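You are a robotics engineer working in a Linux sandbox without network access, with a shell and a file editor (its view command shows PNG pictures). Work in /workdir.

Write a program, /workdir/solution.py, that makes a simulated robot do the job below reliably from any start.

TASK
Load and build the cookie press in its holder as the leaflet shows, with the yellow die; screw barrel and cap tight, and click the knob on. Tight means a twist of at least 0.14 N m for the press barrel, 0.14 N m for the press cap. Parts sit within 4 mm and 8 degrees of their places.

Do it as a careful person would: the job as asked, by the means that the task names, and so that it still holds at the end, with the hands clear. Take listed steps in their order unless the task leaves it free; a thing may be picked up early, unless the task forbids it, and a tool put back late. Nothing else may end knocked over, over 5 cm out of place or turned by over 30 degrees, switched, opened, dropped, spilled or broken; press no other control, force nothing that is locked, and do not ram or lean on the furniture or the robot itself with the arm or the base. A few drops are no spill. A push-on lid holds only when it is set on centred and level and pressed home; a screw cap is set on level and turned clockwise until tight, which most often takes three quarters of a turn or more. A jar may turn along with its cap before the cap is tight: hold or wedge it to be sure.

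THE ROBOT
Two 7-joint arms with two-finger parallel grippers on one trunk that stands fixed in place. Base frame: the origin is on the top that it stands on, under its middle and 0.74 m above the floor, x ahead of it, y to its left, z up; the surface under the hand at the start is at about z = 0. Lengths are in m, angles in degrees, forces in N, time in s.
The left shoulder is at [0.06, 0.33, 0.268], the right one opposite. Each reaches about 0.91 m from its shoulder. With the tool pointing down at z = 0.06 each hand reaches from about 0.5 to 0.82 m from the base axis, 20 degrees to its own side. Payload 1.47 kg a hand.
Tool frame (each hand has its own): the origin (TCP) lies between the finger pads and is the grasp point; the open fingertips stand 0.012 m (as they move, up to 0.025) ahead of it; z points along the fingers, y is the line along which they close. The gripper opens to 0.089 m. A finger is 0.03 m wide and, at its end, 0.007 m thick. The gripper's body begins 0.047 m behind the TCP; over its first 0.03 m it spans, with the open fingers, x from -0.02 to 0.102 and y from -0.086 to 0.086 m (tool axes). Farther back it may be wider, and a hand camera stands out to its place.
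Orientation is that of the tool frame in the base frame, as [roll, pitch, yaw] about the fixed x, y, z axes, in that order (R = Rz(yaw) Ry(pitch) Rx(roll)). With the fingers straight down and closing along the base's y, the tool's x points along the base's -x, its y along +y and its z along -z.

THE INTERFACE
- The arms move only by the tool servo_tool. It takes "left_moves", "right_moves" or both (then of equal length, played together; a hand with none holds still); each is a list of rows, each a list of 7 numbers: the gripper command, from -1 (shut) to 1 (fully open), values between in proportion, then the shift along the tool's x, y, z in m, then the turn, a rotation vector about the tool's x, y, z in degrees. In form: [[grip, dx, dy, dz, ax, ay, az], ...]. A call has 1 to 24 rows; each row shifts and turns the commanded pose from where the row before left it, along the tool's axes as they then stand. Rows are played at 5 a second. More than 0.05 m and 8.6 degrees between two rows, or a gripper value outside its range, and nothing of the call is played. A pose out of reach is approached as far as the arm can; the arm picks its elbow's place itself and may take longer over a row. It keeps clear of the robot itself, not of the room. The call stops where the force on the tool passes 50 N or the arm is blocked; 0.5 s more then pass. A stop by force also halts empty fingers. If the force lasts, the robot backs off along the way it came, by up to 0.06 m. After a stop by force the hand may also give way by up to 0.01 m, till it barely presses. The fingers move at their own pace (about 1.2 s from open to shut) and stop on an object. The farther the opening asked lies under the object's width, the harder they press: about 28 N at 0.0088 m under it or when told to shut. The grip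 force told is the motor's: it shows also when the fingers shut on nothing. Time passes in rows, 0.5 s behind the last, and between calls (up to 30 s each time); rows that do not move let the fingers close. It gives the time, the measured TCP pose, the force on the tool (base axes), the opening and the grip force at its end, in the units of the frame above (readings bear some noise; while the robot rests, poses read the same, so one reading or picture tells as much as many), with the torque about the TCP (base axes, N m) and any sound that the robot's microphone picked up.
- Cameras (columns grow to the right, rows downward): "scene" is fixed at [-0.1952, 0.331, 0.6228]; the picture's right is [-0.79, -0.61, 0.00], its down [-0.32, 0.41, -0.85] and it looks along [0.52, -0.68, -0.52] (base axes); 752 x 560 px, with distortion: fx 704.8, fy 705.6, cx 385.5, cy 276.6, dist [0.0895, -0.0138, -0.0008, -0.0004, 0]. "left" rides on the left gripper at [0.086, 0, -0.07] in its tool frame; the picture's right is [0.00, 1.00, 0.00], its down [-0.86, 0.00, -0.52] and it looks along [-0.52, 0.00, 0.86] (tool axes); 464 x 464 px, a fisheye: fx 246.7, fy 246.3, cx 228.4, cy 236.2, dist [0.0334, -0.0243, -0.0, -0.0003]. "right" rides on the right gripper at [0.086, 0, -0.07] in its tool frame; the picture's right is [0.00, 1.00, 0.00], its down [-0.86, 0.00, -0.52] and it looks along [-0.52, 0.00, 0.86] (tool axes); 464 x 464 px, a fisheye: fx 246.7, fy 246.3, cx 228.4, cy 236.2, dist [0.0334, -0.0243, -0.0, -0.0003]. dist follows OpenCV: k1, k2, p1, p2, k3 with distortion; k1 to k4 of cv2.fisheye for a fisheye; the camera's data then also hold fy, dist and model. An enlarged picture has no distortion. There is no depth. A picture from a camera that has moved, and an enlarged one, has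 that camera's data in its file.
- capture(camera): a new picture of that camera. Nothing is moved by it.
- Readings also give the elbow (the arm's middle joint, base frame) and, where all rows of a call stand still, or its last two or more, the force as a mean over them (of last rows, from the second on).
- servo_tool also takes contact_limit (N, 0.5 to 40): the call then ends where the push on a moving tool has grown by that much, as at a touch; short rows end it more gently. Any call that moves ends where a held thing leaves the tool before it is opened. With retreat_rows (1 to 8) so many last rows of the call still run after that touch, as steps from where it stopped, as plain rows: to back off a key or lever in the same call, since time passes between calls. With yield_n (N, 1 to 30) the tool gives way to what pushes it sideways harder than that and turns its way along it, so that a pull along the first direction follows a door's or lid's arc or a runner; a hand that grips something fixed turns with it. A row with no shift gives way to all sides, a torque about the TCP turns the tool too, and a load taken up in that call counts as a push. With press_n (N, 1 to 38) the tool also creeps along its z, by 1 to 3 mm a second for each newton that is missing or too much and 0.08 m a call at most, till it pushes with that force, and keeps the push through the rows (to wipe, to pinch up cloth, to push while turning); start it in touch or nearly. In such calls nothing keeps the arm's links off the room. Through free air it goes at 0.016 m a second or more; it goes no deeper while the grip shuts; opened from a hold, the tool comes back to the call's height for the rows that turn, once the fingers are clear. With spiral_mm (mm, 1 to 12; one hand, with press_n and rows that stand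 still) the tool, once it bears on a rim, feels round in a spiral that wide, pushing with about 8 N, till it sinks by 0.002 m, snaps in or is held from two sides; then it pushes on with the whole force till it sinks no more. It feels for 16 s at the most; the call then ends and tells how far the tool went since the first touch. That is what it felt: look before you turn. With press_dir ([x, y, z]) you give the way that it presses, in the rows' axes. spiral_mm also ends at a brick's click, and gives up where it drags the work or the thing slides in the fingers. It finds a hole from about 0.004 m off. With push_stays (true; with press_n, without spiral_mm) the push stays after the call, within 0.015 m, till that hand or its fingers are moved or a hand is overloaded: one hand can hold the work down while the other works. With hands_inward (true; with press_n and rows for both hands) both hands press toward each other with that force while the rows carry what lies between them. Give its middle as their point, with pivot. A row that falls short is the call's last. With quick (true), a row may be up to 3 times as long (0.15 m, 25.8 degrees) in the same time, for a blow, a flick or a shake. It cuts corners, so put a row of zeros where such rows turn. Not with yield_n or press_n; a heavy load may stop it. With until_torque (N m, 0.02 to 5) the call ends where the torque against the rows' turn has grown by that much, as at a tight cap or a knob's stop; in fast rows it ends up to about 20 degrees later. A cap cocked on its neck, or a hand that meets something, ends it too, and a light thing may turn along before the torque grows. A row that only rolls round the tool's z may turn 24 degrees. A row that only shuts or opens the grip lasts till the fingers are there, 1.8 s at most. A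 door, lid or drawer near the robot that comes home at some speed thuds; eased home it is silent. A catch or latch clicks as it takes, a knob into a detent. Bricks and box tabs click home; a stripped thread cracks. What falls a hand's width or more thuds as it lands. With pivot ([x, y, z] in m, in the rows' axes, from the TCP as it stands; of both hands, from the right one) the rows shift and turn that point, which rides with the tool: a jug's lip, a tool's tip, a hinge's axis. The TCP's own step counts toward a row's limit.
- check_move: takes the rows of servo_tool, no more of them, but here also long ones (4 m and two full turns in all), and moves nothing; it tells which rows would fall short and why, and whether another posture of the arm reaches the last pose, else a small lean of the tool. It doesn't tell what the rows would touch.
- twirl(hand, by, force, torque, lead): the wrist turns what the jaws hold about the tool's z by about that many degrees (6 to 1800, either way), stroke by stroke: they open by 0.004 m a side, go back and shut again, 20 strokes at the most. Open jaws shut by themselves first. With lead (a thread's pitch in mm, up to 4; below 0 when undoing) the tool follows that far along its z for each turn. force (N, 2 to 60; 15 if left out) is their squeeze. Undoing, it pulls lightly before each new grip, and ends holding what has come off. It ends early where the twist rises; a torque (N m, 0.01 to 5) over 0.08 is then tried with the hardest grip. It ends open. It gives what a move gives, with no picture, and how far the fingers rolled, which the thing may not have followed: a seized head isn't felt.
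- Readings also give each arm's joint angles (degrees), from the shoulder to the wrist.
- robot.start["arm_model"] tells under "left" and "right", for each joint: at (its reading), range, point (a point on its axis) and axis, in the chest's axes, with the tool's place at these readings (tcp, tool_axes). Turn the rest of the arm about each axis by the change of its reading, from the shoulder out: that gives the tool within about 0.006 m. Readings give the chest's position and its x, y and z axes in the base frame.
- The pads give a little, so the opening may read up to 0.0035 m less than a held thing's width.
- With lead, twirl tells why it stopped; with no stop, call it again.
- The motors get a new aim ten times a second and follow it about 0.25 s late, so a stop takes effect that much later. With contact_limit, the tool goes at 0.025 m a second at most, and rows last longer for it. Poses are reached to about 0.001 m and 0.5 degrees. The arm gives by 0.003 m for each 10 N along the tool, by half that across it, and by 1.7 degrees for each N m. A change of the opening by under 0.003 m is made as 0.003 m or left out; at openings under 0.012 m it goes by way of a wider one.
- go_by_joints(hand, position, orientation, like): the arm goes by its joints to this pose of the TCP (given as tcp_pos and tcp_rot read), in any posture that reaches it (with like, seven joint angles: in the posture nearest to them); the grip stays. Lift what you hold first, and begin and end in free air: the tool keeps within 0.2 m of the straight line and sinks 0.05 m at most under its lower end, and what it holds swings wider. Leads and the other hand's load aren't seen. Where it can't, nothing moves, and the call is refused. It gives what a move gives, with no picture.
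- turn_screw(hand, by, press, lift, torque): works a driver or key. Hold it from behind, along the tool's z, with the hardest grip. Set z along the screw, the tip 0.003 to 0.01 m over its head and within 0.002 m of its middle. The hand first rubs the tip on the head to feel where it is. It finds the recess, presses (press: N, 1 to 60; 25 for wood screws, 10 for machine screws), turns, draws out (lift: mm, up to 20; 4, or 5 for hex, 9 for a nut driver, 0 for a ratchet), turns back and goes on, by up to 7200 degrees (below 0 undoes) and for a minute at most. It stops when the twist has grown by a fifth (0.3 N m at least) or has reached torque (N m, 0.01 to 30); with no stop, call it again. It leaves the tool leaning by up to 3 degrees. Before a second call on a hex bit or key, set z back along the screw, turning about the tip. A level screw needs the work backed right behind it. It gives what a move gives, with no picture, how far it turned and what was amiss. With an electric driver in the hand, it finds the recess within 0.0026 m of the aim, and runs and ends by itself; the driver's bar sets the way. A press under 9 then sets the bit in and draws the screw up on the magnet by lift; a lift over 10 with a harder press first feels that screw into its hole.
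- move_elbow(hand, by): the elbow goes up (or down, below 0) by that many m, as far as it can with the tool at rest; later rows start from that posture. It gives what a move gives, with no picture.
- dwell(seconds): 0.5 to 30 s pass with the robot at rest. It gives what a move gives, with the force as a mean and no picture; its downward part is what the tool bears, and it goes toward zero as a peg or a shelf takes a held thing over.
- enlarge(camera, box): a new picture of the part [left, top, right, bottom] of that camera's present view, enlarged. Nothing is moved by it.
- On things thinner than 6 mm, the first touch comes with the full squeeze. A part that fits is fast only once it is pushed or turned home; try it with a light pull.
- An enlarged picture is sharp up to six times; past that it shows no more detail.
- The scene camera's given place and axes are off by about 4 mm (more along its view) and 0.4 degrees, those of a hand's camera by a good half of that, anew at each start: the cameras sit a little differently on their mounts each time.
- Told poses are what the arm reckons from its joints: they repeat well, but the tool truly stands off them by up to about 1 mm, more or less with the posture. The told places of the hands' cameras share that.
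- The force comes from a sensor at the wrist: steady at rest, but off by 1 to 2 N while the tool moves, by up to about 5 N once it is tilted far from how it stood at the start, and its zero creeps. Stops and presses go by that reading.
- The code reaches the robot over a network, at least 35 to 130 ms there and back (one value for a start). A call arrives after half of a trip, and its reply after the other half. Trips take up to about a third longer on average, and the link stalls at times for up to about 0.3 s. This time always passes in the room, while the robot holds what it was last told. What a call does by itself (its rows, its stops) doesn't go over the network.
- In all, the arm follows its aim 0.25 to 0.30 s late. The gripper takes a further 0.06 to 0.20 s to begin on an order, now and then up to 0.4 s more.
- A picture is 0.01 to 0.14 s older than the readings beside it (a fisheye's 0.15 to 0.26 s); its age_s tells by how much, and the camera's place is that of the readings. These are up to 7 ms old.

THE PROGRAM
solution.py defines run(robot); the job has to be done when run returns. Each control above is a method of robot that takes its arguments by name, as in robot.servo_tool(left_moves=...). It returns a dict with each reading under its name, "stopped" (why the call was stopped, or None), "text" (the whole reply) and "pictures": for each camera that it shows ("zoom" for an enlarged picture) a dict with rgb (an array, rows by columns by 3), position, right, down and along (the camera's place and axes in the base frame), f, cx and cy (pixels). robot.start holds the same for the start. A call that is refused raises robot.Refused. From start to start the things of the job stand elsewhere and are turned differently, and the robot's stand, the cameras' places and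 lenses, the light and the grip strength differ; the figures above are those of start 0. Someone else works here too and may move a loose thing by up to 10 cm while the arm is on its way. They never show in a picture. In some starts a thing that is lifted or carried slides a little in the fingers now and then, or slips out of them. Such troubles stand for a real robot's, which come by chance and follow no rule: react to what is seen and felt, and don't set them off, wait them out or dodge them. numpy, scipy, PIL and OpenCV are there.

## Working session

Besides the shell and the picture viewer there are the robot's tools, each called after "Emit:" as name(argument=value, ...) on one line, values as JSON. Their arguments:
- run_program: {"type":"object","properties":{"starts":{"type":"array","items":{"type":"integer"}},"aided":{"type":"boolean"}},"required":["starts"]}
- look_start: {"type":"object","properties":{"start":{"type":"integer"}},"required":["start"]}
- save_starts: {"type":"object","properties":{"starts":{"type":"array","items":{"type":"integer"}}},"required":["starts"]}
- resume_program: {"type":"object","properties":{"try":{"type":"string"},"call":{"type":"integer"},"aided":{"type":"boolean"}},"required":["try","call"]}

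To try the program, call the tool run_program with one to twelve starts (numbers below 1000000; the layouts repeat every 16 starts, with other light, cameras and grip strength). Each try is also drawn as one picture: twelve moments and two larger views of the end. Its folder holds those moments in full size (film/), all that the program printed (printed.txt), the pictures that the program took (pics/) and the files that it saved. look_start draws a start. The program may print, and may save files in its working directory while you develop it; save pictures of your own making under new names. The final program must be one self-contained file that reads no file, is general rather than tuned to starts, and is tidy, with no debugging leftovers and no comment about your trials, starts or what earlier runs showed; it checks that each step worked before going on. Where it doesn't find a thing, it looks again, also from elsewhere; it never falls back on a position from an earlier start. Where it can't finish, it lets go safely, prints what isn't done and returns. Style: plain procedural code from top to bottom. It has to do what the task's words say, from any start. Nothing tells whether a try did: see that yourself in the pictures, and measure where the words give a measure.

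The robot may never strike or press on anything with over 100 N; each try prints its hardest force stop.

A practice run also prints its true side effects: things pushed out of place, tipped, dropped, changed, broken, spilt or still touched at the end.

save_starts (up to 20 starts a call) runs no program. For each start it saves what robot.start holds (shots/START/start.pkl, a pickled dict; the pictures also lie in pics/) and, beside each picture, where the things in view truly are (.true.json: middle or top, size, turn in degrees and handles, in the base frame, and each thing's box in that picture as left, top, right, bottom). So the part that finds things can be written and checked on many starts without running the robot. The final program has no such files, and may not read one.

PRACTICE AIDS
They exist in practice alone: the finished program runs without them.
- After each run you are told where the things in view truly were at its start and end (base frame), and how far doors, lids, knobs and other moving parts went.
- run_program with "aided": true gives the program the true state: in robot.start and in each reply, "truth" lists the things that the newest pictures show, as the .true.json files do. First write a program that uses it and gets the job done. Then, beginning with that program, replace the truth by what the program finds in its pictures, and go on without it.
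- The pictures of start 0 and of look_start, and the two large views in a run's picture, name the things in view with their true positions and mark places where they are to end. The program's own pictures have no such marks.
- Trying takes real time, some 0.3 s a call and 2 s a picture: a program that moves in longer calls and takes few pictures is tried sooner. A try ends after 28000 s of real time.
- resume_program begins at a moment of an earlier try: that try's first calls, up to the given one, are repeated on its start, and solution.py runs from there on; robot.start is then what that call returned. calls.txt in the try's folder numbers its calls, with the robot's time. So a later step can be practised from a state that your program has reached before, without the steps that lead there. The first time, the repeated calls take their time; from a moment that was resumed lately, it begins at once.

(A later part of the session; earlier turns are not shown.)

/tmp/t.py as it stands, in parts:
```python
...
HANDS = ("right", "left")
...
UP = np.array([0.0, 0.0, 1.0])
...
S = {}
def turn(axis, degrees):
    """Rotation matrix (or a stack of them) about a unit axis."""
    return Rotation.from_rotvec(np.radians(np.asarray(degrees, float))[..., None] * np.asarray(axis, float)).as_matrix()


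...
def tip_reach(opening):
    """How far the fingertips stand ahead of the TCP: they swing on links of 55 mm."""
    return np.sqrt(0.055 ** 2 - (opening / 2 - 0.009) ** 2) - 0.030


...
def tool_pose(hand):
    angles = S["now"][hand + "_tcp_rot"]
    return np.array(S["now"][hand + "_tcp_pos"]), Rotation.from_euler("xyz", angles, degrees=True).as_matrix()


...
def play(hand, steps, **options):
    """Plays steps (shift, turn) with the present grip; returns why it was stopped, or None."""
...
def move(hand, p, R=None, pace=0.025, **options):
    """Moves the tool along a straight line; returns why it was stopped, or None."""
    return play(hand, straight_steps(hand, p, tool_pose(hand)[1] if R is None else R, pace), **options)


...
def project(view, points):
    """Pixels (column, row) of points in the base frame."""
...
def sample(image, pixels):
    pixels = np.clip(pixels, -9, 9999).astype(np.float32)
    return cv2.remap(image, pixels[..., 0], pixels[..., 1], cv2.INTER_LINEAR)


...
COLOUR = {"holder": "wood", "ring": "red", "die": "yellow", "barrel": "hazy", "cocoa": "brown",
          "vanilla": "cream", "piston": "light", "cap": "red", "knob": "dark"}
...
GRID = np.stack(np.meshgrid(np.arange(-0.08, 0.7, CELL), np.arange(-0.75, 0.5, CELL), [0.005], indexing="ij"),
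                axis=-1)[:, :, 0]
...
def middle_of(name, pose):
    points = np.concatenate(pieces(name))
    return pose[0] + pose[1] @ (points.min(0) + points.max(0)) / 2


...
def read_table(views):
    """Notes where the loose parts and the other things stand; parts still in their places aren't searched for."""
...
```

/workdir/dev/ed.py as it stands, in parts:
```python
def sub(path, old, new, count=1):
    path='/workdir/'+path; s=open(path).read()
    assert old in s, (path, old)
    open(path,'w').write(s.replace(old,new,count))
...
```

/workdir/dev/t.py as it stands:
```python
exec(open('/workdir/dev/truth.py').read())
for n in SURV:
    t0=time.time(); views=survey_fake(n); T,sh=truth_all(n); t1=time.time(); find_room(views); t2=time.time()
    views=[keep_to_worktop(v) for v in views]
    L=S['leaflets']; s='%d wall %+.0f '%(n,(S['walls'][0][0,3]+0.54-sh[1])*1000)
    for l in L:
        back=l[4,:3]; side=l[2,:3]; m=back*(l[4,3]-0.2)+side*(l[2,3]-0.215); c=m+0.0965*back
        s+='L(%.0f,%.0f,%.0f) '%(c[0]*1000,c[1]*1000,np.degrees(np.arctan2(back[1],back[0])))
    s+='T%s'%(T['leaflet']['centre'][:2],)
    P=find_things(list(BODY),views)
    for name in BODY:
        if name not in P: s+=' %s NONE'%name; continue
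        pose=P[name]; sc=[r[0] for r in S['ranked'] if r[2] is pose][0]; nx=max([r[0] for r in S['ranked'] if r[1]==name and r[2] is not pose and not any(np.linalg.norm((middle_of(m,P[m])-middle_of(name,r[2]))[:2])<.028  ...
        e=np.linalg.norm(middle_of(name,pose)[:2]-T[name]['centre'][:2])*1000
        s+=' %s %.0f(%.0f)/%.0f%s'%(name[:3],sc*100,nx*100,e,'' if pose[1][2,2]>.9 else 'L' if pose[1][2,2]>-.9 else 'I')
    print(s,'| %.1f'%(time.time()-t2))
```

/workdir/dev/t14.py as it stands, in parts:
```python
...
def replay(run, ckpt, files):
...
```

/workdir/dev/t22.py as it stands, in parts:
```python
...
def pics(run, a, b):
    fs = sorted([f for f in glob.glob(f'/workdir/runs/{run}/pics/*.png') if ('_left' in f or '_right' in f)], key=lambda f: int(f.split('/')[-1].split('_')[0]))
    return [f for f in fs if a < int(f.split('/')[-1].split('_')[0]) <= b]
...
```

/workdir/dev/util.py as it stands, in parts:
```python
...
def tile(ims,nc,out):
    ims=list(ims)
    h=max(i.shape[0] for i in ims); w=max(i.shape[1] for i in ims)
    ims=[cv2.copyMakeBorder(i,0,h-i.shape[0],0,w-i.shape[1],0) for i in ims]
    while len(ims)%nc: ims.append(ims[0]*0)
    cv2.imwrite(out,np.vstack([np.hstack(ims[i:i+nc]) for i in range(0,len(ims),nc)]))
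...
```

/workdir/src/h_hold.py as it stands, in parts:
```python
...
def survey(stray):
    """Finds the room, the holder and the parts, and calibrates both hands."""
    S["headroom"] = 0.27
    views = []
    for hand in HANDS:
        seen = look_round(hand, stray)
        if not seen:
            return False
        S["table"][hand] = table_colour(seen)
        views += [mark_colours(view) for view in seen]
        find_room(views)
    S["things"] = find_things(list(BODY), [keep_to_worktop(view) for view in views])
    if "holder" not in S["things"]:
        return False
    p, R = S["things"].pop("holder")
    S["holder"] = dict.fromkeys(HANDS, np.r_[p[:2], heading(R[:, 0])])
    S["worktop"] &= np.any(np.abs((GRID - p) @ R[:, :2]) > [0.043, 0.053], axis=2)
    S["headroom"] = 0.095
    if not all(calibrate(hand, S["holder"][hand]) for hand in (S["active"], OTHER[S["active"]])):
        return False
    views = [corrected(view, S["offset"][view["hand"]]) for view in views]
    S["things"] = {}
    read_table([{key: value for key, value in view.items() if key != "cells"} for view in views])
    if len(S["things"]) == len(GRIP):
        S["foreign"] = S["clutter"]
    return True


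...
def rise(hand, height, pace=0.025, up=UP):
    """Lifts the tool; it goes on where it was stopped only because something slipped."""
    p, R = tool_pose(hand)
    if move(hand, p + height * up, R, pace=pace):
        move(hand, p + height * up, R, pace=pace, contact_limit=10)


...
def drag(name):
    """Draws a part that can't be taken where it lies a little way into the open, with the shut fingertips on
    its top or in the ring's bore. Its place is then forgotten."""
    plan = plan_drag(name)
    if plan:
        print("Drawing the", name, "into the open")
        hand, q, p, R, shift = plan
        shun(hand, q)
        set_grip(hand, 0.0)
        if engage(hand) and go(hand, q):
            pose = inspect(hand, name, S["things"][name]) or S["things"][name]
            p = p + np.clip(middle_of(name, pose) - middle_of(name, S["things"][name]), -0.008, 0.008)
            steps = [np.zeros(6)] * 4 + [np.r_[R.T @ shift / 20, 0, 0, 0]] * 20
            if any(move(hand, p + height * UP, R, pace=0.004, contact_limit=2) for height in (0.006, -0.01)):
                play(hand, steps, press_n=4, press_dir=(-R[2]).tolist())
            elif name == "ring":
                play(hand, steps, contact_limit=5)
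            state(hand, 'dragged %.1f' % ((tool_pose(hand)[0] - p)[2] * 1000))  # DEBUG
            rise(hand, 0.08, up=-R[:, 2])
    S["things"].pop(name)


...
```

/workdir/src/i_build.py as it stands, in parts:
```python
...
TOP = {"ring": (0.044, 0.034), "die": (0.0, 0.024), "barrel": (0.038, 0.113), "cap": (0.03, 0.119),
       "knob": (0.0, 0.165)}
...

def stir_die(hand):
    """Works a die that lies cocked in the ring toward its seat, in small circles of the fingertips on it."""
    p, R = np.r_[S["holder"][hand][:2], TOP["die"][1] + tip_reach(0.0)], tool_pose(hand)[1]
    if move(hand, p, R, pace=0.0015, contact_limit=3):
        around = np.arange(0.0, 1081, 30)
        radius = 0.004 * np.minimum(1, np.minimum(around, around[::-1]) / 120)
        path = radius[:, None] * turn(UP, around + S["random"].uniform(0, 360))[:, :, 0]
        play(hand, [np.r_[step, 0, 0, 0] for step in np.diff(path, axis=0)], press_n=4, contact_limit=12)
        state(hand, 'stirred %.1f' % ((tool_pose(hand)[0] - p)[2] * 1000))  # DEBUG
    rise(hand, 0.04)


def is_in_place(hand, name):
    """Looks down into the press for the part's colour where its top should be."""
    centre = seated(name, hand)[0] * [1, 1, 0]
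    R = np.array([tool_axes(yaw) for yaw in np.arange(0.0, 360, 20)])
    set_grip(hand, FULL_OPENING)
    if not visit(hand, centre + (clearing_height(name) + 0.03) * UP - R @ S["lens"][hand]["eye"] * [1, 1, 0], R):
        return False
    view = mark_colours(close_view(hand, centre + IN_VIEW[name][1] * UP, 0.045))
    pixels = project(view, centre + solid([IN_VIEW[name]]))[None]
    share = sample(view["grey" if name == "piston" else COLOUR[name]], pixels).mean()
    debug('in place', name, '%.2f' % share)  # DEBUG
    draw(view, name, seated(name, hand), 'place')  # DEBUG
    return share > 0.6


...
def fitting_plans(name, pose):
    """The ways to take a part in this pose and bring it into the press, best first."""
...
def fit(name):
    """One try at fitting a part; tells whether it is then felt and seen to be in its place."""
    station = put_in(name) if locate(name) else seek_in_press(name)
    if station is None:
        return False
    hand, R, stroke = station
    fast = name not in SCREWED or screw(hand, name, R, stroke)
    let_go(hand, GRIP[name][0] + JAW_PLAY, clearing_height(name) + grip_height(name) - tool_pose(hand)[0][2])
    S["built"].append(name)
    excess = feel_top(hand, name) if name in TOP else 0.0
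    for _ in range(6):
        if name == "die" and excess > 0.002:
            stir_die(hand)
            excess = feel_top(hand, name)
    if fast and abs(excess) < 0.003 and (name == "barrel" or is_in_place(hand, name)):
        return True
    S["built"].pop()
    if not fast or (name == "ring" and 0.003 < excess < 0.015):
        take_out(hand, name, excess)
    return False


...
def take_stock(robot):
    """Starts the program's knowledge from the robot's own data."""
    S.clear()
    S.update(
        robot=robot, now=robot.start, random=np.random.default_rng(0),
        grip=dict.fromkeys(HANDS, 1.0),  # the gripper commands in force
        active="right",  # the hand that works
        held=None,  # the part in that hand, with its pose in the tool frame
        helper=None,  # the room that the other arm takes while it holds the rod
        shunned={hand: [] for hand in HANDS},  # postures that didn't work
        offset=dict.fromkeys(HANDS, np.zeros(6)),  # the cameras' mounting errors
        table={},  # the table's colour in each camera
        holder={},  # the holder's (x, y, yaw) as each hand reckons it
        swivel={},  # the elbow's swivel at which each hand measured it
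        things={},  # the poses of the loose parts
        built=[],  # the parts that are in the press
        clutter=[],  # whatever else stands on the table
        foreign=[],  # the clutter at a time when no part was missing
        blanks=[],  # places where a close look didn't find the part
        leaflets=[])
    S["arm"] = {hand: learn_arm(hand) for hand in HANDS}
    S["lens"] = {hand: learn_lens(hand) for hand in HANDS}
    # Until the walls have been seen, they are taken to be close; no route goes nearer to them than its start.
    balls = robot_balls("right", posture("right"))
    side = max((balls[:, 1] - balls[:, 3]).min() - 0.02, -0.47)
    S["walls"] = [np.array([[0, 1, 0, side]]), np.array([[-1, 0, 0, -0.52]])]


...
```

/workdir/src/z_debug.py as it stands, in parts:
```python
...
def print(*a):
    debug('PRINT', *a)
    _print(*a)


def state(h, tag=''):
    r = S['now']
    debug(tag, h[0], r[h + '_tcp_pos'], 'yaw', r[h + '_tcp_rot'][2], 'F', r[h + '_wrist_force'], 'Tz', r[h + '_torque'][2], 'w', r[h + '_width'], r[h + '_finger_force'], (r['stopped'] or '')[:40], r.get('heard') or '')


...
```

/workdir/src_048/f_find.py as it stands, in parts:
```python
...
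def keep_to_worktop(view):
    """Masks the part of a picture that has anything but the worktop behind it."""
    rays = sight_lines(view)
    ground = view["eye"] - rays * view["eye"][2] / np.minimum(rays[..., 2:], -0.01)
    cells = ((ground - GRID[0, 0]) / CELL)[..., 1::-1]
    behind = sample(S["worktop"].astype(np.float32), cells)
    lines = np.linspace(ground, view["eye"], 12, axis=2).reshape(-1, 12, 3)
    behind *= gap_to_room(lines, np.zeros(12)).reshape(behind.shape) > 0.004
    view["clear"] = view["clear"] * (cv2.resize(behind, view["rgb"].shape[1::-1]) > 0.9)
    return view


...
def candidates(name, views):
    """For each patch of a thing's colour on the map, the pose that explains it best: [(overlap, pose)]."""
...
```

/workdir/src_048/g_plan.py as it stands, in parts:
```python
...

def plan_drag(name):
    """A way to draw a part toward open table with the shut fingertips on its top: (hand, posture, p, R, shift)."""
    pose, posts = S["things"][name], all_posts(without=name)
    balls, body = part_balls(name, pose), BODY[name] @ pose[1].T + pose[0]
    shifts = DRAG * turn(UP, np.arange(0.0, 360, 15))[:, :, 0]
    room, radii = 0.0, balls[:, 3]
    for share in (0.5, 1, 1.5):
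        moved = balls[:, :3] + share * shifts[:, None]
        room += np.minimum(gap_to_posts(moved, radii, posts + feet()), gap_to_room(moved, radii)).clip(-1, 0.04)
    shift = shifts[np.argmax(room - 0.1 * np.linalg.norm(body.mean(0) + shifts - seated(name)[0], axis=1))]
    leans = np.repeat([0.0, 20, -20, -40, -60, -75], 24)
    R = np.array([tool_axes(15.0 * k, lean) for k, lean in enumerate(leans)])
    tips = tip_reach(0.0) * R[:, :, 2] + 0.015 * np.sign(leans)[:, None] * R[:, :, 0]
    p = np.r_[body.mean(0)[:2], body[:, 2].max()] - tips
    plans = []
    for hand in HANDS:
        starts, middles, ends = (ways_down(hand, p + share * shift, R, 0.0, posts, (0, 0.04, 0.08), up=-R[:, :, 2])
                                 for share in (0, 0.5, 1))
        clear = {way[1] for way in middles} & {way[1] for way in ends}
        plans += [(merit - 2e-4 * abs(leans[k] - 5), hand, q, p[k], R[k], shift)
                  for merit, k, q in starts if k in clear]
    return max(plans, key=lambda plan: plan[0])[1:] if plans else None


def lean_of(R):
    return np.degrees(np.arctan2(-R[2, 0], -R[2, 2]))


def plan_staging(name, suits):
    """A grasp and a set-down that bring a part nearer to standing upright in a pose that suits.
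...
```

View /tmp/m.png

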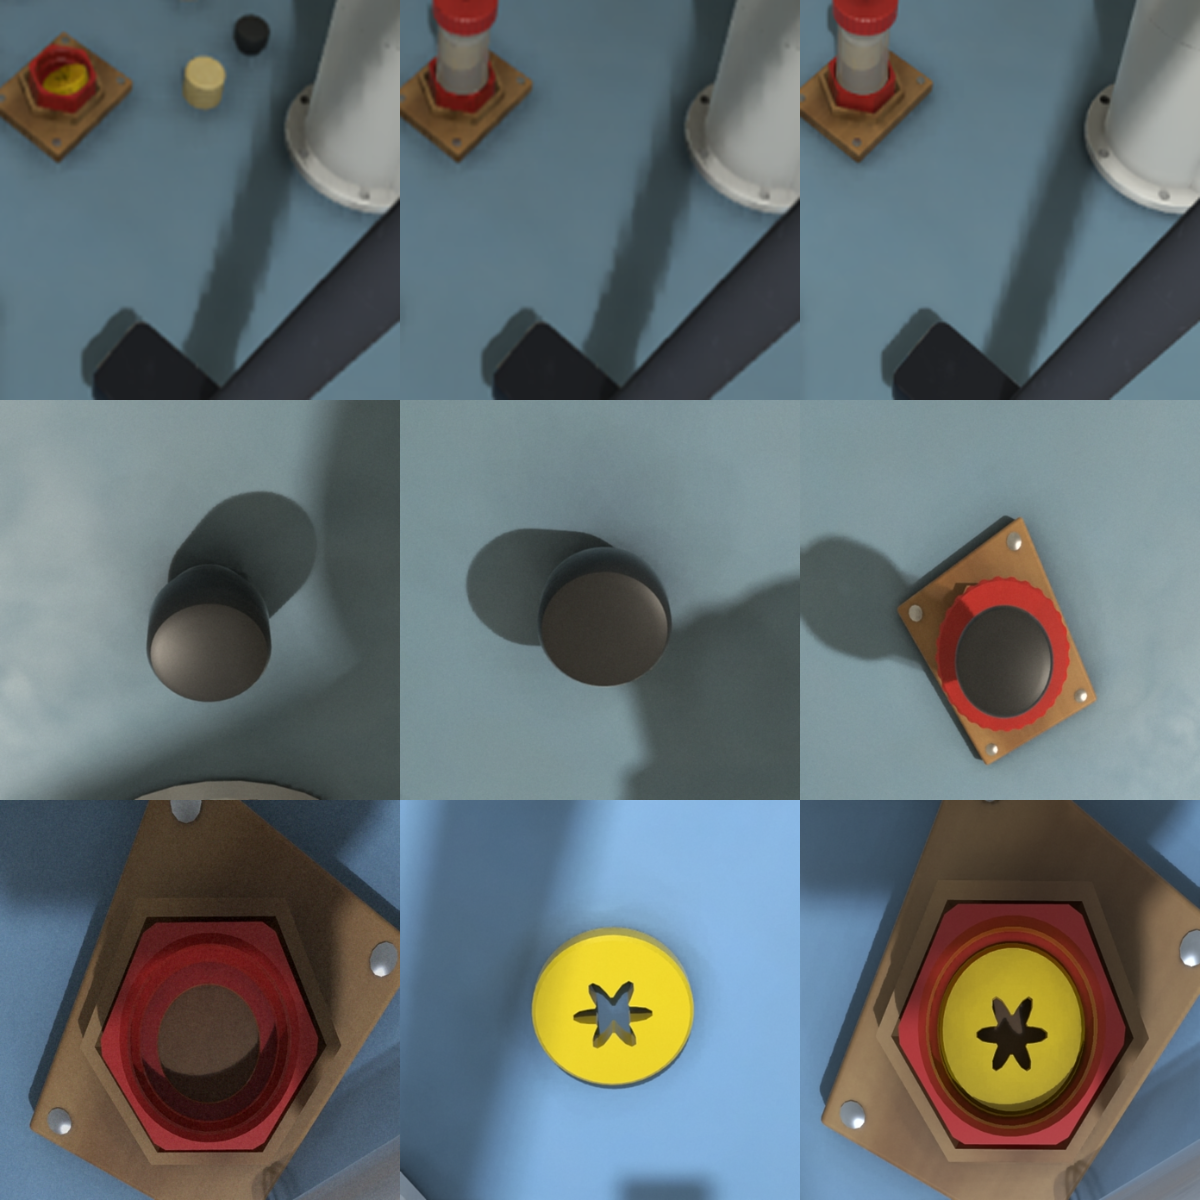

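```bash
cd /workdir; awk '{d=$2-p; p=$2; printf "%s:%s%.1f ", $1, substr($4,1,1), d}' runs/051_start411/calls.txt | tr ' ' '\n' | sed -n '92,118p;185,235p' | tr '\n' ' '; echo; awk '{d=$2-p; p=$2; printf "%s:%s%.1f ", $1, substr($4,1,1), d}' runs/050_start325/calls.txt | tr ' ' '\n' | sed -n '212,228p;344,362p' | tr '\n' ' '
```

```text
92:s1.6 93:s0.9 94:s0.8 95:s0.9 96:s0.8 97:s5.1 98:s0.9 99:s0.8 100:s0.9 101:s0.8 102:s2.0 103:s1.8 104:g1.1 105:g1.1 106:s1.3 107:s2.0 108:g1.9 109:g1.9 110:c0.1 111:g2.4 112:c0.1 113:g2.7 114:c0.1 115:g2.6 116:c0.1 117:g2.3 118:g2.3 185:s0.8 186:s1.9 187:s1.0 188:s5.4 189:s1.0 190:s5.5 191:s1.9 192:s4.7 193:s1.1 194:s0.8 195:s0.9 196:s5.7 197:s1.0 198:s5.5 199:s2.3 200:s1.9 201:s1.0 202:s0.9 203:s0.8 204:s5.7 205:s1.1 206:s5.5 207:s2.4 208:s2.1 209:s1.1 210:s0.8 211:s0.9 212:s5.5 213:s1.5 214:s1.1 215:s2.1 216:g1.2 217:g1.2 218:e0.2 219:g3.7 220:g3.3 221:s0.9 222:e0.1 223:s2.0 224:s1.0 225:s0.8 226:s1.1 227:s0.9 228:s4.8 229:s0.9 230:s0.8 231:s0.9 232:s0.9 233:s2.0 234:s1.6 235:g2.1 
212:g1.2 213:s1.6 214:s0.7 215:s1.6 216:s1.0 217:s5.3 218:s1.0 219:s5.3 220:s1.9 221:s2.4 222:s0.9 223:s0.9 224:s0.8 225:s5.6 226:s0.9 227:s5.4 228:s2.0 344:s1.4 345:s0.7 346:s1.6 347:s0.9 348:s5.7 349:s0.9 350:s5.4 351:s1.9 352:s5.4 353:s3.0 354:s1.0 355:s0.7 356:s0.8 357:s5.3 358:s1.6 359:s1.2 360:s1.9 361:g1.5 362:e0.0 
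```

```bash
cd /workdir; cat > solution.py <<'E'
def run(robot):
    print(robot.start["text"][:900])
E
```

```text
(no output)
```

Emit:
resume_program(try="051_start411", call=192)

```text
start 411: the program ran to its end; ended at 300 s after 0 calls; force stops 0; side effects: none; picture: runs/052_start411/film.png
truly, at the start (base frame, m): press ring middle [0.173, -0.149, 0.011], turned 8.0 degrees; press die middle [0.264, -0.085, 0.004], turned 157.0 degrees; cocoa dough middle [0.392, -0.148, 0.014], turned -108.0 degrees; vanilla dough middle [0.189, -0.282, 0.014], turned 43.0 degrees; press piston middle [0.273, -0.374, 0.035], turned 162.0 degrees; press barrel middle [0.387, 0.01, 0.022], turned 158.0 degrees; press cap middle [0.417, -0.273, 0.008], turned -145.0 degrees; press knob middle [0.188, -0.356, 0.012], turned -51.0 degrees; leaflet middle [0.576, -0.161, 0.133], turned -90.0 degrees; press die middle [0.293, 0.01, 0.004], turned -90.0 degrees; round mould cup middle [0.358, 0.145, 0.015], turned -90.0 degrees; press die middle [0.208, 0.01, 0.004], turned -90.0 degrees; hexagon mould cup middle [0.278, 0.145, 0.015], turned -106.0 degrees; square mould cup middle [0.198, 0.153, 0.015], turned -98.0 degrees; mould button middle [0.388, 0.23, 0.008], turned -90.0 degrees; mould button middle [0.193, 0.212, 0.008], turned -90.0 degrees
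truly, at the end (base frame, m): press ring middle [0.277, -0.19, 0.023], turned -30.0 degrees; press die middle [0.275, -0.191, 0.024], turned 155.0 degrees; cocoa dough middle [0.392, -0.148, 0.014], turned -108.0 degrees; vanilla dough middle [0.189, -0.282, 0.014], turned 43.0 degrees; press piston middle [0.273, -0.374, 0.035], turned 162.0 degrees; press barrel middle [0.387, 0.01, 0.022], turned 158.0 degrees; press cap middle [0.417, -0.273, 0.008], turned -145.0 degrees; press knob middle [0.188, -0.356, 0.012], turned -51.0 degrees; press die middle [0.293, 0.01, 0.004], turned -90.0 degrees; press die middle [0.208, 0.01, 0.004], turned -90.0 degrees; leaflet middle [0.576, -0.161, 0.133], turned -90.0 degrees; leaflet middle [0.572, 0.34, 0.133], turned -90.0 degrees; mould button middle [0.388, 0.23, 0.008], turned -90.0 degrees; hexagon mould cup middle [0.278, 0.145, 0.015], turned -106.0 degrees; round mould cup middle [0.358, 0.145, 0.015], turned -90.0 degrees; square mould cup middle [0.198, 0.153, 0.015], turned -98.0 degrees
time_s: 299.8
left_tcp_pos: [0.386, 0.3302, 0.3182]
left_tcp_rot: [-179.8, 0.1, 0.1]
left_wrist_force: [0.0, 0.0, -0.3]
left_torque: [0.01, 0.0, 0.01]
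left_width: 0.0888
left_finger_force: 0.0
left_joint angles: [0.3, -29.9, -0.2, 129.8, -0.2, 80.1, 0.3]
left_elbow: [-0.04, 0.3309, 0.548]
right_tcp_pos: [0.2772, -0.1921, 0.0536]
right_tcp_rot: [-179.7, 0.0, -75.0]
right_wrist_force: [-0.4, -0.3, 1.6]
right_torque: [-0.03, -0.04, -0.01]
right_width: 0.0
right_finger_force: 19.6
right_joint angles: [11.1, -22.6, 27.0, 171.0, 19.7, 30.6, 94.2]
right_elbow: [-0.0119, -0.3198, 0.557]
right joints allow a turn about the tool's z of: [100.0, -330.0]
chest position: [0.0001, 0.0, 0.268]
chest axes: [[1.0, 0.0, 0.0], [0.0, 1.0, 0.0], [0.0, 0.0, 1.0]]
stopped in row 21 (right hand): the force on the tool changed by as much as was asked; the commanded pose now lies on the row's line, as far along a
```

```bash
cd /workdir; cat > solution.py <<'E'
def run(robot):
    s = robot.start
    print(s["right_tcp_pos"], s["right_wrist_force"], s["right_finger_force"], s["stopped"])
E
```

```text
(no output)
```

Emit:
resume_program(try="051_start411", call=208)

```text
start 411: the program ran to its end; ended at 339 s after 0 calls; force stops 1, the hardest at 50 N; side effects: none; picture: runs/053_start411/film.png
truly, at the start (base frame, m): press ring middle [0.173, -0.149, 0.011], turned 8.0 degrees; press die middle [0.264, -0.085, 0.004], turned 157.0 degrees; cocoa dough middle [0.392, -0.148, 0.014], turned -108.0 degrees; vanilla dough middle [0.189, -0.282, 0.014], turned 43.0 degrees; press piston middle [0.273, -0.374, 0.035], turned 162.0 degrees; press barrel middle [0.387, 0.01, 0.022], turned 158.0 degrees; press cap middle [0.417, -0.273, 0.008], turned -145.0 degrees; press knob middle [0.188, -0.356, 0.012], turned -51.0 degrees; leaflet middle [0.576, -0.161, 0.133], turned -90.0 degrees; press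 die middle [0.293, 0.01, 0.004], turned -90.0 degrees; round mould cup middle [0.358, 0.145, 0.015], turned -90.0 degrees; press die middle [0.208, 0.01, 0.004], turned -90.0 degrees; hexagon mould cup middle [0.278, 0.145, 0.015], turned -106.0 degrees; square mould cup middle [0.198, 0.153, 0.015], turned -98.0 degrees; mould button middle [0.388, 0.23, 0.008], turned -90.0 degrees; mould button middle [0.193, 0.212, 0.008], turned -90.0 degrees
truly, at the end (base frame, m): press ring middle [0.278, -0.189, 0.023], turned -30.0 degrees; press die middle [0.276, -0.19, 0.023], turned 159.0 degrees; cocoa dough middle [0.392, -0.148, 0.014], turned -108.0 degrees; vanilla dough middle [0.189, -0.282, 0.014], turned 43.0 degrees; press piston middle [0.273, -0.374, 0.035], turned 162.0 degrees; press barrel middle [0.387, 0.01, 0.022], turned 158.0 degrees; press cap middle [0.417, -0.273, 0.008], turned -145.0 degrees; press knob middle [0.188, -0.356, 0.012], turned -51.0 degrees; press die middle [0.293, 0.01, 0.004], turned -90.0 degrees; press die middle [0.208, 0.01, 0.004], turned -90.0 degrees; leaflet middle [0.576, -0.161, 0.133], turned -90.0 degrees; leaflet middle [0.572, 0.34, 0.133], turned -90.0 degrees; mould button middle [0.388, 0.23, 0.008], turned -90.0 degrees; hexagon mould cup middle [0.278, 0.145, 0.015], turned -106.0 degrees; round mould cup middle [0.358, 0.145, 0.015], turned -90.0 degrees; square mould cup middle [0.198, 0.153, 0.015], turned -98.0 degrees
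[0.2791, -0.1874, 0.0539] [0.9, 0.7, 0.9] 0.9 stopped in row 8 (right hand): the force on the tool passed its limit at 50 N (the readings are from after the stop); the commanded pose is now the measured one
```

```bash
cd /workdir; cp dev/final_051.py solution.py; cat dev/t24.py; cat src/d_see.py | sed -n 60,131p
```

```text
exec(open('/workdir/dev/t22.py').read().split("if __name__=='__main__'")[0])
for (run,ck,a,b,name,at),yaw in zip(CASES,(163,126,-72)):
    views = replay(run, ck, pics(run,a,b)[8:16]); read_table(views)
    S['shunned']={h:[] for h in HANDS}
    found=S['things'][name]
    print(run,'found axis',np.round(found[1][:,2],2))
    for pose in [found]+[on_table(name,np.array(at),turn(UP,float(y))@turn([1,0,0],90.)) for y in ((yaw,yaw+90) if name=='cocoa' else ())]:
        S['things'][name]=pose; t0=time.time()
        f=fitting_plans(name,pose); p=plan_staging(name,anywhere); d=plan_drag(name)
        print('  ',np.round(pose[1][:,2],2),'fit',bool(f),'stage',p and (p['hand'],round(p['merit']*1000),round(p['lean']),p['tilt'],p['width'],np.round(p['q'])),'drag',d and (d[0],np.round(d[1]),round(lean_of(d[3])),d[4]),'%.1fs'%(time.time()-t0))
def close_view(hand, point, radius):
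    """An enlarged picture of the ball round a point, or None where the camera doesn't see it."""
    p, R = tool_pose(hand)
    view = dict(S["lens"][hand], eye=p + R @ S["lens"][hand]["eye"], axes=R @ S["lens"][hand]["axes"])
    half = radius / np.linalg.norm(point - view["eye"]) * view["f"]
    middle = project(view, point)
    if np.linalg.norm(middle - [view["cx"], view["cy"]]) > 210:
        return None
    box = np.clip(np.r_[middle - half, middle + half], 0, len(view["rgb"])).astype(int).tolist()
    return hand_view(hand, call("enlarge", camera=hand, box=box)["pictures"]["zoom"])


def learn_lens(hand):
    """A hand camera's lens, with its place and axes in the tool frame."""
    p, R = tool_pose(hand)
    view = corrected(S["robot"].start["pictures"][hand], np.zeros(6))
    return dict(view, eye=R.T @ (view["eye"] - p), axes=R.T @ view["axes"])


def warmth(view):
    """Log of red over blue: low on the blue table, in light and in shade, and higher on every part."""
    levels = np.log(cv2.GaussianBlur(view["rgb"].astype(np.float32), (0, 0), 0.8) + 8)
    return levels[..., 0] - levels[..., 2]


# ---------------------------------------------------------------- the holder

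SCREWS = np.array([[x, y, 0.013] for x in (-0.0329, 0.0329) for y in (-0.0438, 0.0438)])


def find_screws(view, holder):
    """Pixels of the holder's screw heads near where they are expected: [(which screw, pixel)]."""
    tone, found = warmth(view), []
    ticks = np.arange(-0.011, 0.011, 0.0002)
    patch = np.stack(np.meshgrid(ticks, ticks, [0.0], indexing="ij"), -1)[:, :, 0]
    away = np.linalg.norm(patch, axis=2)
    head, collar = away < 0.0035, (away > 0.0045) & (away < 0.006)
    template = (collar / collar.sum() - head / head.sum()).astype(np.float32)[20:-20, 20:-20]
    for k, screw in enumerate(SCREWS @ turn(UP, holder[2]).T + [*holder[:2], 0]):
        score = cv2.filter2D(sample(tone, project(view, screw + patch)), -1, template) * (away < 0.007)
        centre = screw + patch[np.unravel_index(np.argmax(score), score.shape)]
        pixels = project(view, centre + patch)
        levels = sample(tone, pixels)
        wood = np.median(levels[collar])
        grey = (levels < wood - 0.5 * (wood - np.percentile(levels[head], 80))) & (away < 0.0055)
        inside = pixels[collar].min() > 0 and pixels[collar].max() < len(tone)
        if inside and score.max() > 0.4 and 0.85 < grey.sum() * 0.0002 ** 2 / (np.pi * 0.004 ** 2) < 1.12:
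            found.append((k, project(view, centre + patch[grey].mean(0))))
    return found


def fit_holder(views, holder, offset=None):
    """The holder's (x, y, yaw) from its screws; with offset, also that mounting error of the camera."""
    seen = [(view, find_screws(view, holder)) for view in views]
    if sum(len(screws) for _, screws in seen) < (2 if offset is None else 8):
        return None

    def misfit(x):
        screws = SCREWS @ turn(UP, x[2]).T + [*x[:2], 0]
        errors = [] if offset is None else [x[3:6] * 60, x[6:] * 30]
        for view, found in seen:
            view = view if offset is None else corrected(view, x[3:])
            errors += [(project(view, screws[k]) - pixel) * np.linalg.norm(screws[k] - view["eye"]) / view["f"] * 1000
                       for k, pixel in found]
        return np.concatenate(errors)

    guess = np.r_[holder, [] if offset is None else offset]
    fit = least_squares(misfit, guess, x_scale=np.r_[0.001, 0.001, 1, np.full(len(guess) - 3, 0.001)],
                        loss="soft_l1", f_scale=0.2)
    debug('holder fit', [len(s) for _, s in seen], np.round(fit.x * np.r_[1000, 1000, 1, np.full(len(guess) - 3, 1000)], 2), 'rms', np.std(fit.fun).round(3))  # DEBUG
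    return fit.x if np.median(np.abs(fit.fun)) < 0.5 else None
```

```bash
cd /workdir; cat dev/t22.py | cut -c1-220; grep -n "def unhidden" -A14 src/*.py | cut -c1-160; grep "INJECTED\|====\|things" runs/048_start322/log.txt | cut -c1-100 | sed -n '/piston/,$p' | tail -22 | head -12; ls runs/049_start324/*.pkl
```

```text
exec(open('/workdir/dev/t14.py').read().split("if __name__")[0].replace("q[0]; S","(q[0] if len(q) else PARKED[h]); S"))
def debug(*a): pass
def pics(run, a, b):
    fs = sorted([f for f in glob.glob(f'/workdir/runs/{run}/pics/*.png') if ('_left' in f or '_right' in f)], key=lambda f: int(f.split('/')[-1].split('_')[0]))
    return [f for f in fs if a < int(f.split('/')[-1].split('_')[0]) <= b]
CASES=[('043_start12','s222_barrel.pkl',170,400,'barrel',(0.497,-0.316,0.022)),('043_start0','s449_cocoa.pkl',410,640,'cocoa',(0.064,-0.019,0.017)),('043_start3','s295_barrel.pkl',250,480,'barrel',(0.004,-0.074,0.022))]
if __name__=='__main__':
  ims=[]
  for run,ck,a,b,name,at in CASES:
    fs=pics(run,a,b); out=''
    for k in range(0,min(len(fs),48),8):
        views = replay(run, ck, fs[k:k+8])
        read_table(views)
        r=[(s,p) for s,n,p in S['ranked'] if n==name]
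        out+=' | '+' '.join('%.2f e%.0f u%.0f'%(s,np.linalg.norm(middle_of(name,p)[:2]-at[:2])*1000,p[1][2,2]) for s,p in r)
        if k==0:
          for v in views:
            c = project(v, np.array(at)).astype(int)
            x = v['rgb'][:, :, ::-1].copy(); y = np.dstack([v['table'] * 200, v[COLOUR[name]] * 255, v[COLOUR[name]] * 255 + (1 - v['clear']) * 100]).clip(0, 255).astype(np.uint8)
            ims.append(np.vstack([cv2.resize(cv2.getRectSubPix(z, (80, 80), tuple(map(float, c))), (170, 170), interpolation=cv2.INTER_NEAREST) for z in (x, y)]))
    print(run,out,flush=True)
  tile(ims, 8, 'v/a.png')
src/d_see.py:38:def unhidden(view, balls):
src/d_see.py-39-    """1 where a picture's line of sight passes all the balls, 0 where it doesn't or is black."""
src/d_see.py-40-    rays = sight_lines(view)
src/d_see.py-41-    away = balls[:, :3] - view["eye"]
src/d_see.py-42-    distance = np.linalg.norm(away, axis=1)
src/d_see.py-43-    outside = distance > balls[:, 3] + 0.005
src/d_see.py-44-    hit = rays @ away[outside].T > np.sqrt(distance[outside] ** 2 - balls[outside, 3] ** 2)
src/d_see.py-45-    clear = ~ndimage.binary_dilation(hit.any(2) | (rays @ view["axes"][:, 2] < np.cos(1.04)))
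src/d_see.py-46-    return cv2.resize(clear.astype(np.float32), view["rgb"].shape[1::-1], interpolation=cv2.INTER_NEAREST)
src/d_see.py-47-
src/d_see.py-48-
src/d_see.py-49-def hand_view(hand, picture):
src/d_see.py-50-    """A hand camera's picture with its true place, and a mask of what the robot and the press leave clear."""
src/d_see.py-51-    view = corrected(picture, S["offset"][hand])
src/d_see.py-52-    balls = [robot_balls(h, posture(h), opening(h)) + [0, 0, 0, 0.004] for h in HANDS] + [np.array(MAST)]
[649] things cap 388 -562 1; knob 419 -378 1; piston 248 439 1;
[657] ==== piston 971.0
[682] things cap 388 -562 1; knob 419 -378 1; piston 240 -302 -0;
[715] things cap 388 -562 1; knob 419 -378 1; piston 329 442 1;
[722] ==== piston 1060.6
[747] things cap 388 -562 1; knob 419 -378 1; piston 408 430 1;
[782] things cap 388 -562 1; knob 419 -378 1; piston 408 427 1;
[789] ==== piston 1162.5
[814] things cap 388 -562 1; knob 419 -378 1; piston 247 439 1;
[822] ==== piston 1206.4
[847] things cap 388 -562 1; knob 419 -378 1; piston 557 -517 1;
[871] things cap 388 -562 1; knob 419 -378 1; piston 329 439 1;
runs/049_start324/d054_inspect_ring.pkl
runs/049_start324/d070_hold_ring.pkl
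runs/049_start324/d086_place_ring.pkl
runs/049_start324/d089_inspect_die.pkl
runs/049_start324/d100_hold_die.pkl
runs/049_start324/s050_ring.pkl
runs/049_start324/s086_die.pkl
runs/049_start324/s102_die.pkl
runs/049_start324/s187_die.pkl
runs/049_start324/s272_die.pkl
```

```bash
cd /workdir; sed -n 1,30p dev/t14.py | cut -c1-200; cat > dev/t27.py <<'E'
exec(open('/workdir/dev/t22.py').read().split("if __name__=='__main__'")[0])
CASES=[('049_start324','s102_die.pkl',104,420,'die',(0.343,-0.226,0.028)),('048_start322','s657_piston.pkl',700,1100,'piston',(0.282,-0.264,0.018))]
ims=[]
for run,ck,a,b,name,at in CASES:
    fs=pics(run,a,b); out=''
    for k in range(0,min(len(fs),48),8):
        views = replay(run, ck, fs[k:k+8])
        S['worktop'] = S['worktop'] | (np.linalg.norm(GRID[...,:2]-S['holder']['right'][:2],axis=2)<0.075)
        read_table(views)
        r=[(s,p) for s,n,p in S['ranked'] if n==name]
        out+=' | '+' '.join('%.2f e%.0f u%.0f'%(s,np.linalg.norm(middle_of(name,p)[:2]-at[:2])*1000,p[1][2,2]) for s,p in r)
        if k==0:
          for v in views:
            c = project(v, np.array(at)).astype(int)
            x = v['rgb'][:, :, ::-1].copy(); y = np.dstack([v['table'] * 200, v[COLOUR[name]] * 255, v[COLOUR[name]] * 255 + (1 - v['clear']) * 100]).clip(0, 255).astype(np.uint8)
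            ims.append(np.vstack([cv2.resize(cv2.getRectSubPix(z, (80, 80), tuple(map(float, c))), (170, 170), interpolation=cv2.INTER_NEAREST) for z in (x, y)]))
    print(run,out,flush=True)
tile(ims, 8, 'v/a.png')
E
cat src/[a-i]_*.py dev/t27.py > /tmp/t.py; python3 /tmp/t.py
```

```text
exec(open('/workdir/dev/truth.py').read())
def replay(run, ckpt, files):
    fake(int(run.split('start')[1]) % 16)
    S.update(pickle.load(open(f'/workdir/runs/{run}/{ckpt}', 'rb'))); S['now'] = dict(S['now'])
    out = []
    for f in files:
        h = 'left' if '_left' in f else 'right'; pic = load(f); v = corrected(pic, np.zeros(6))
        R = v['axes'] @ S['lens'][h]['axes'].T; p = v['eye'] - R @ S['lens'][h]['eye']
        _, q = postures(h, p, R[None], [0] if h == 'left' else [25, 0, 50])
        S['now'][h + '_joint angles'] = q[0]; S['now'][OTHER[h] + '_joint angles'] = PARKED[OTHER[h]]; S['now'][h + '_width'] = 0.089
        out.append(hand_view(h, pic))
    return out
def debug(*a): print(*a)
if __name__ == '__main__':
    run = '033_start7'
    fs = sorted([f for f in glob.glob(f'/workdir/runs/{run}/pics/*.png') if ('_left' in f or '_right' in f)], key=lambda f: int(f.split('/')[-1].split('_')[0]))
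    fs = [f for f in fs if int(f.split('/')[-1].split('_')[0]) > 250]
    views = replay(run, 's218_barrel.pkl', fs[:8])
    read_table(views)
    print([(round(s, 2), n, np.round(middle_of(n, p) * 1000), p[1][2, 2]) for s, n, p in S['ranked']])
    pose = on_table('barrel', np.array([0.195, -0.233, 0]), np.eye(3))
    print([overlap(v, 'barrel', pose) for v in views], match(views, 'barrel', pose))
    ims = []
    for v in views:
        c = project(v, middle_of('barrel', pose)).astype(int)
        a = v['rgb'][:, :, ::-1].copy(); b = np.dstack([v['table'] * 200, v['hazy'] * 255, v['hazy'] * 255 + (1 - v['clear']) * 100]).clip(0, 255).astype(np.uint8)
        ims += [cv2.resize(cv2.getRectSubPix(x, (90, 90), tuple(map(float, c))), (270, 270), interpolation=cv2.INTER_NEAREST) for x in (a, b)]
    g = np.nan_to_num(votes(views, 'hazy'))[110:170, 230:290]
    ims.append(cv2.resize(np.dstack([g * 255, g * 255, (g > 0.4) * 255]).astype(np.uint8), (270, 270), interpolation=cv2.INTER_NEAREST))
    tile(ims, 6, 'v/a.png')
049_start324  | 0.57 e4 u1 | 0.75 e5 u1 | 0.74 e4 u1 | 0.61 e5 u1 | 0.74 e6 u1 | 0.60 e4 u1
048_start322  | 0.55 e4 u-0 0.39 e706 u1 0.37 e706 u1 0.27 e705 u1 | 0.56 e4 u-0 0.42 e707 u1 0.36 e708 u1 0.26 e704 u1 | 0.56 e4 u-0 0.40 e705 u1 0.36 e706 u1 0.32 e706 u1 0.26 e705 u1 | 0.57 e3 u-0 0.38 e705 u1 0.37 e703 u1 0.28 e703 u1 | 0.55 e3 u-0 0.38 e705 u1 0.33 e702 u1 0.27 e704 u1 | 0.55 e3 u-0 0.48 e373 u1 0.38 e705 u1 0.32 e704 u1 0.26 e704 u1
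```

View /workdir/v/a.png

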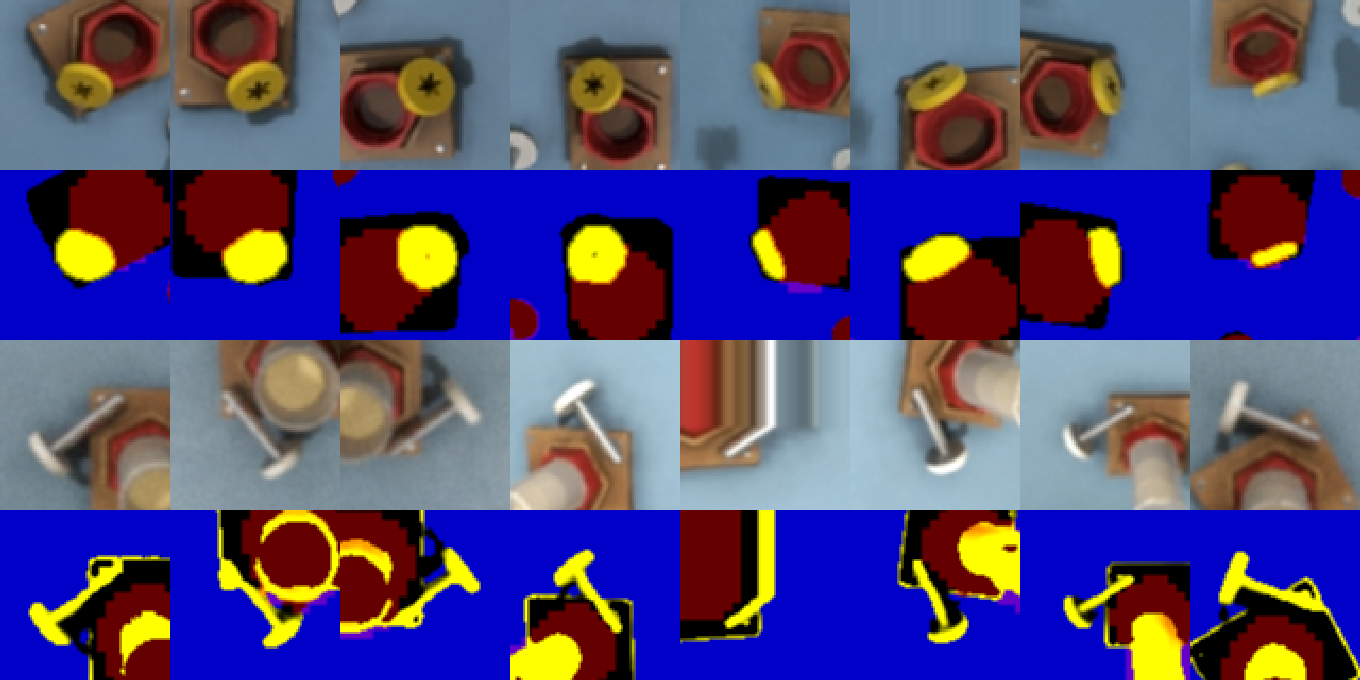

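```bash
cd /workdir; cp -r src src_051; python3 - <<'E'
exec(open('/workdir/dev/ed.py').read())
s=open('/workdir/src/i_build.py').read()
a=s.index('def stir_die(hand):'); b=s.index('def is_in_place')
s=s[:a]+'''def nudge_die(hand, direction):
    """Slides a die that lies cocked in the ring a little one way with the fingertips, so that it may drop in."""
    p = np.r_[S["holder"][hand][:2], TOP["die"][1] + tip_reach(0.0)]
    if move(hand, p, pace=0.0015, contact_limit=3):
        step = np.r_[0.0003 * turn(UP, direction)[:, 0], 0, 0, 0]
        play(hand, [np.zeros(6)] * 3 + [step] * 14, press_n=4, contact_limit=8)
        state(hand, 'nudged %d %.1f' % (direction, (tool_pose(hand)[0] - p)[2] * 1000))  # DEBUG
    rise(hand, 0.04)


'''+s[b:]
open('/workdir/src/i_build.py','w').write(s)
sub('src/i_build.py','''    for _ in range(6):
        if name == "die" and excess > 0.002:
            stir_die(hand)
''','''    for direction in (0, 180, 90, 270, 45, 225, 135, 315):
        if name == "die" and excess > 0.002:
            nudge_die(hand, direction)
''')
sub('src/i_build.py','''        blanks=[],  # places where a close look didn't find the part
''','''        blanks=[],  # places where a close look didn't find the part
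        looks=0,  # how often the table has been searched for the part
        plate=False,  # the cells of the map that the holder covers
''')
sub('src/h_hold.py','''    S["worktop"] &= np.any(np.abs((GRID - p) @ R[:, :2]) > [0.043, 0.053], axis=2)
''','''    S["plate"] = np.all(np.abs((GRID - p) @ R[:, :2]) < [0.043, 0.053], axis=2)
    S["worktop"] &= ~S["plate"]
''')
sub('src/f_find.py','''    """Masks the part of a picture that has anything but the worktop behind it."""
''','''    """Masks the part of a picture that has anything but the worktop behind it; a long search takes in the holder."""
''')
sub('src/f_find.py','''    behind = sample(S["worktop"].astype(np.float32), cells)
''','''    behind = sample((S["worktop"] | (S["plate"] & (S["looks"] > 3))).astype(np.float32), cells)
''')
sub('src/g_plan.py','''def plan_drag(name):
    """A way to draw a part toward open table with the shut fingertips on its top: (hand, posture, p, R, shift)."""
''','''def perch(name):
    """How much higher than on the table a part's top may be, if it lies on the holder or leans on the press."""
    near = np.linalg.norm(middle_of(name, S["things"][name])[:2] - S["holder"]["right"][:2]) < 0.06
    return near * (0.028 if name == "die" else 0.014)


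def plan_drag(name):
    """A way to draw a part toward open table with the shut fingertips on its top: (hand, posture, p, R, shift)."""
''')
sub('src/g_plan.py','''body[:, 2].max()] - tips''','''body[:, 2].max() + perch(name)] - tips''')
sub('src/h_hold.py','''            if any(move(hand, p + height * UP, R, pace=0.004, contact_limit=2) for height in (0.006, -0.01)):''','''            heights = (0.006, -0.01 - perch(name))
            if any(move(hand, p + height * UP, R, pace=0.004, contact_limit=2) for height in heights):''')
E
cat > dev/t28.py <<'E'
exec(open('/workdir/dev/t22.py').read().split("if __name__=='__main__'")[0])
CASES=[('049_start324','s102_die.pkl',104,420,'die',(0.343,-0.226,0.028)),('048_start322','s657_piston.pkl',700,1100,'piston',(0.282,-0.264,0.018))]
for run,ck,a,b,name,at in CASES:
    fs=pics(run,a,b)
    for k in range(0,24,8):
        views = replay(run, ck, fs[k:k+8])
        x,y,yaw=S['holder']['right']
        S['plate'] = np.all(np.abs((GRID - [x,y,0]) @ turn(UP,yaw)[:, :2]) < [0.046, 0.056], axis=2); S['looks']=4; S['shunned']={h:[] for h in HANDS}
        S['things'].pop(name,None)
        read_table(views)
        if name=='die':
          for n in ('cocoa','vanilla','knob','barrel','cap','piston'):
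            print('    false',n,[round(s,2) for s,p in candidates(n,views) if np.linalg.norm(p[0][:2]-[x,y])<0.07])
        pose=S['things'][name]
        f=fitting_plans(name,pose); p=plan_staging(name,anywhere); d=plan_drag(name)
        print(run,np.round(middle_of(name,pose)*1000),'fit',bool(f),'stage',p and (p['hand'],round(p['merit']*1000),round(p['lean']),p['tilt'],p['width']),'drag',d and (d[0],np.round(d[2],3),round(lean_of(d[3])),np.round(d[4],3)), len(S['clutter']))
E
cat src/[a-i]_*.py dev/t28.py > /tmp/t.py; python3 /tmp/t.py
```

```text
    false cocoa [0.0]
    false vanilla []
    false knob []
    false barrel []
    false cap []
    false piston [np.float64(0.09)]
049_start324 [ 344. -222.    4.] fit False stage None drag ('left', array([ 0.345, -0.227,  0.064]), 20, array([-0.01 , -0.039,  0.   ])) 18
    false cocoa [0.0]
    false vanilla []
    false knob []
    false barrel []
    false cap []
    false piston [np.float64(0.09)]
049_start324 [ 344. -222.    4.] fit False stage None drag ('right', array([ 0.347, -0.227,  0.064]), 20, array([-0.01 , -0.039,  0.   ])) 20
    false cocoa [0.0]
    false vanilla []
    false knob []
    false barrel []
    false cap []
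    false piston []
049_start324 [ 341. -223.    4.] fit False stage None drag ('left', array([ 0.346, -0.227,  0.064]), 20, array([-0.01 , -0.039,  0.   ])) 20
048_start322 [ 279. -261.   12.] fit False stage None drag ('left', array([ 0.258, -0.282,  0.076]), 0, array([-0.028,  0.028,  0.   ])) 21
048_start322 [ 280. -261.   12.] fit False stage None drag ('left', array([ 0.259, -0.282,  0.076]), 0, array([-0.028,  0.028,  0.   ])) 22
048_start322 [ 280. -261.   12.] fit False stage None drag ('left', array([ 0.259, -0.282,  0.076]), 0, array([-0.028,  0.028,  0.   ])) 20
```

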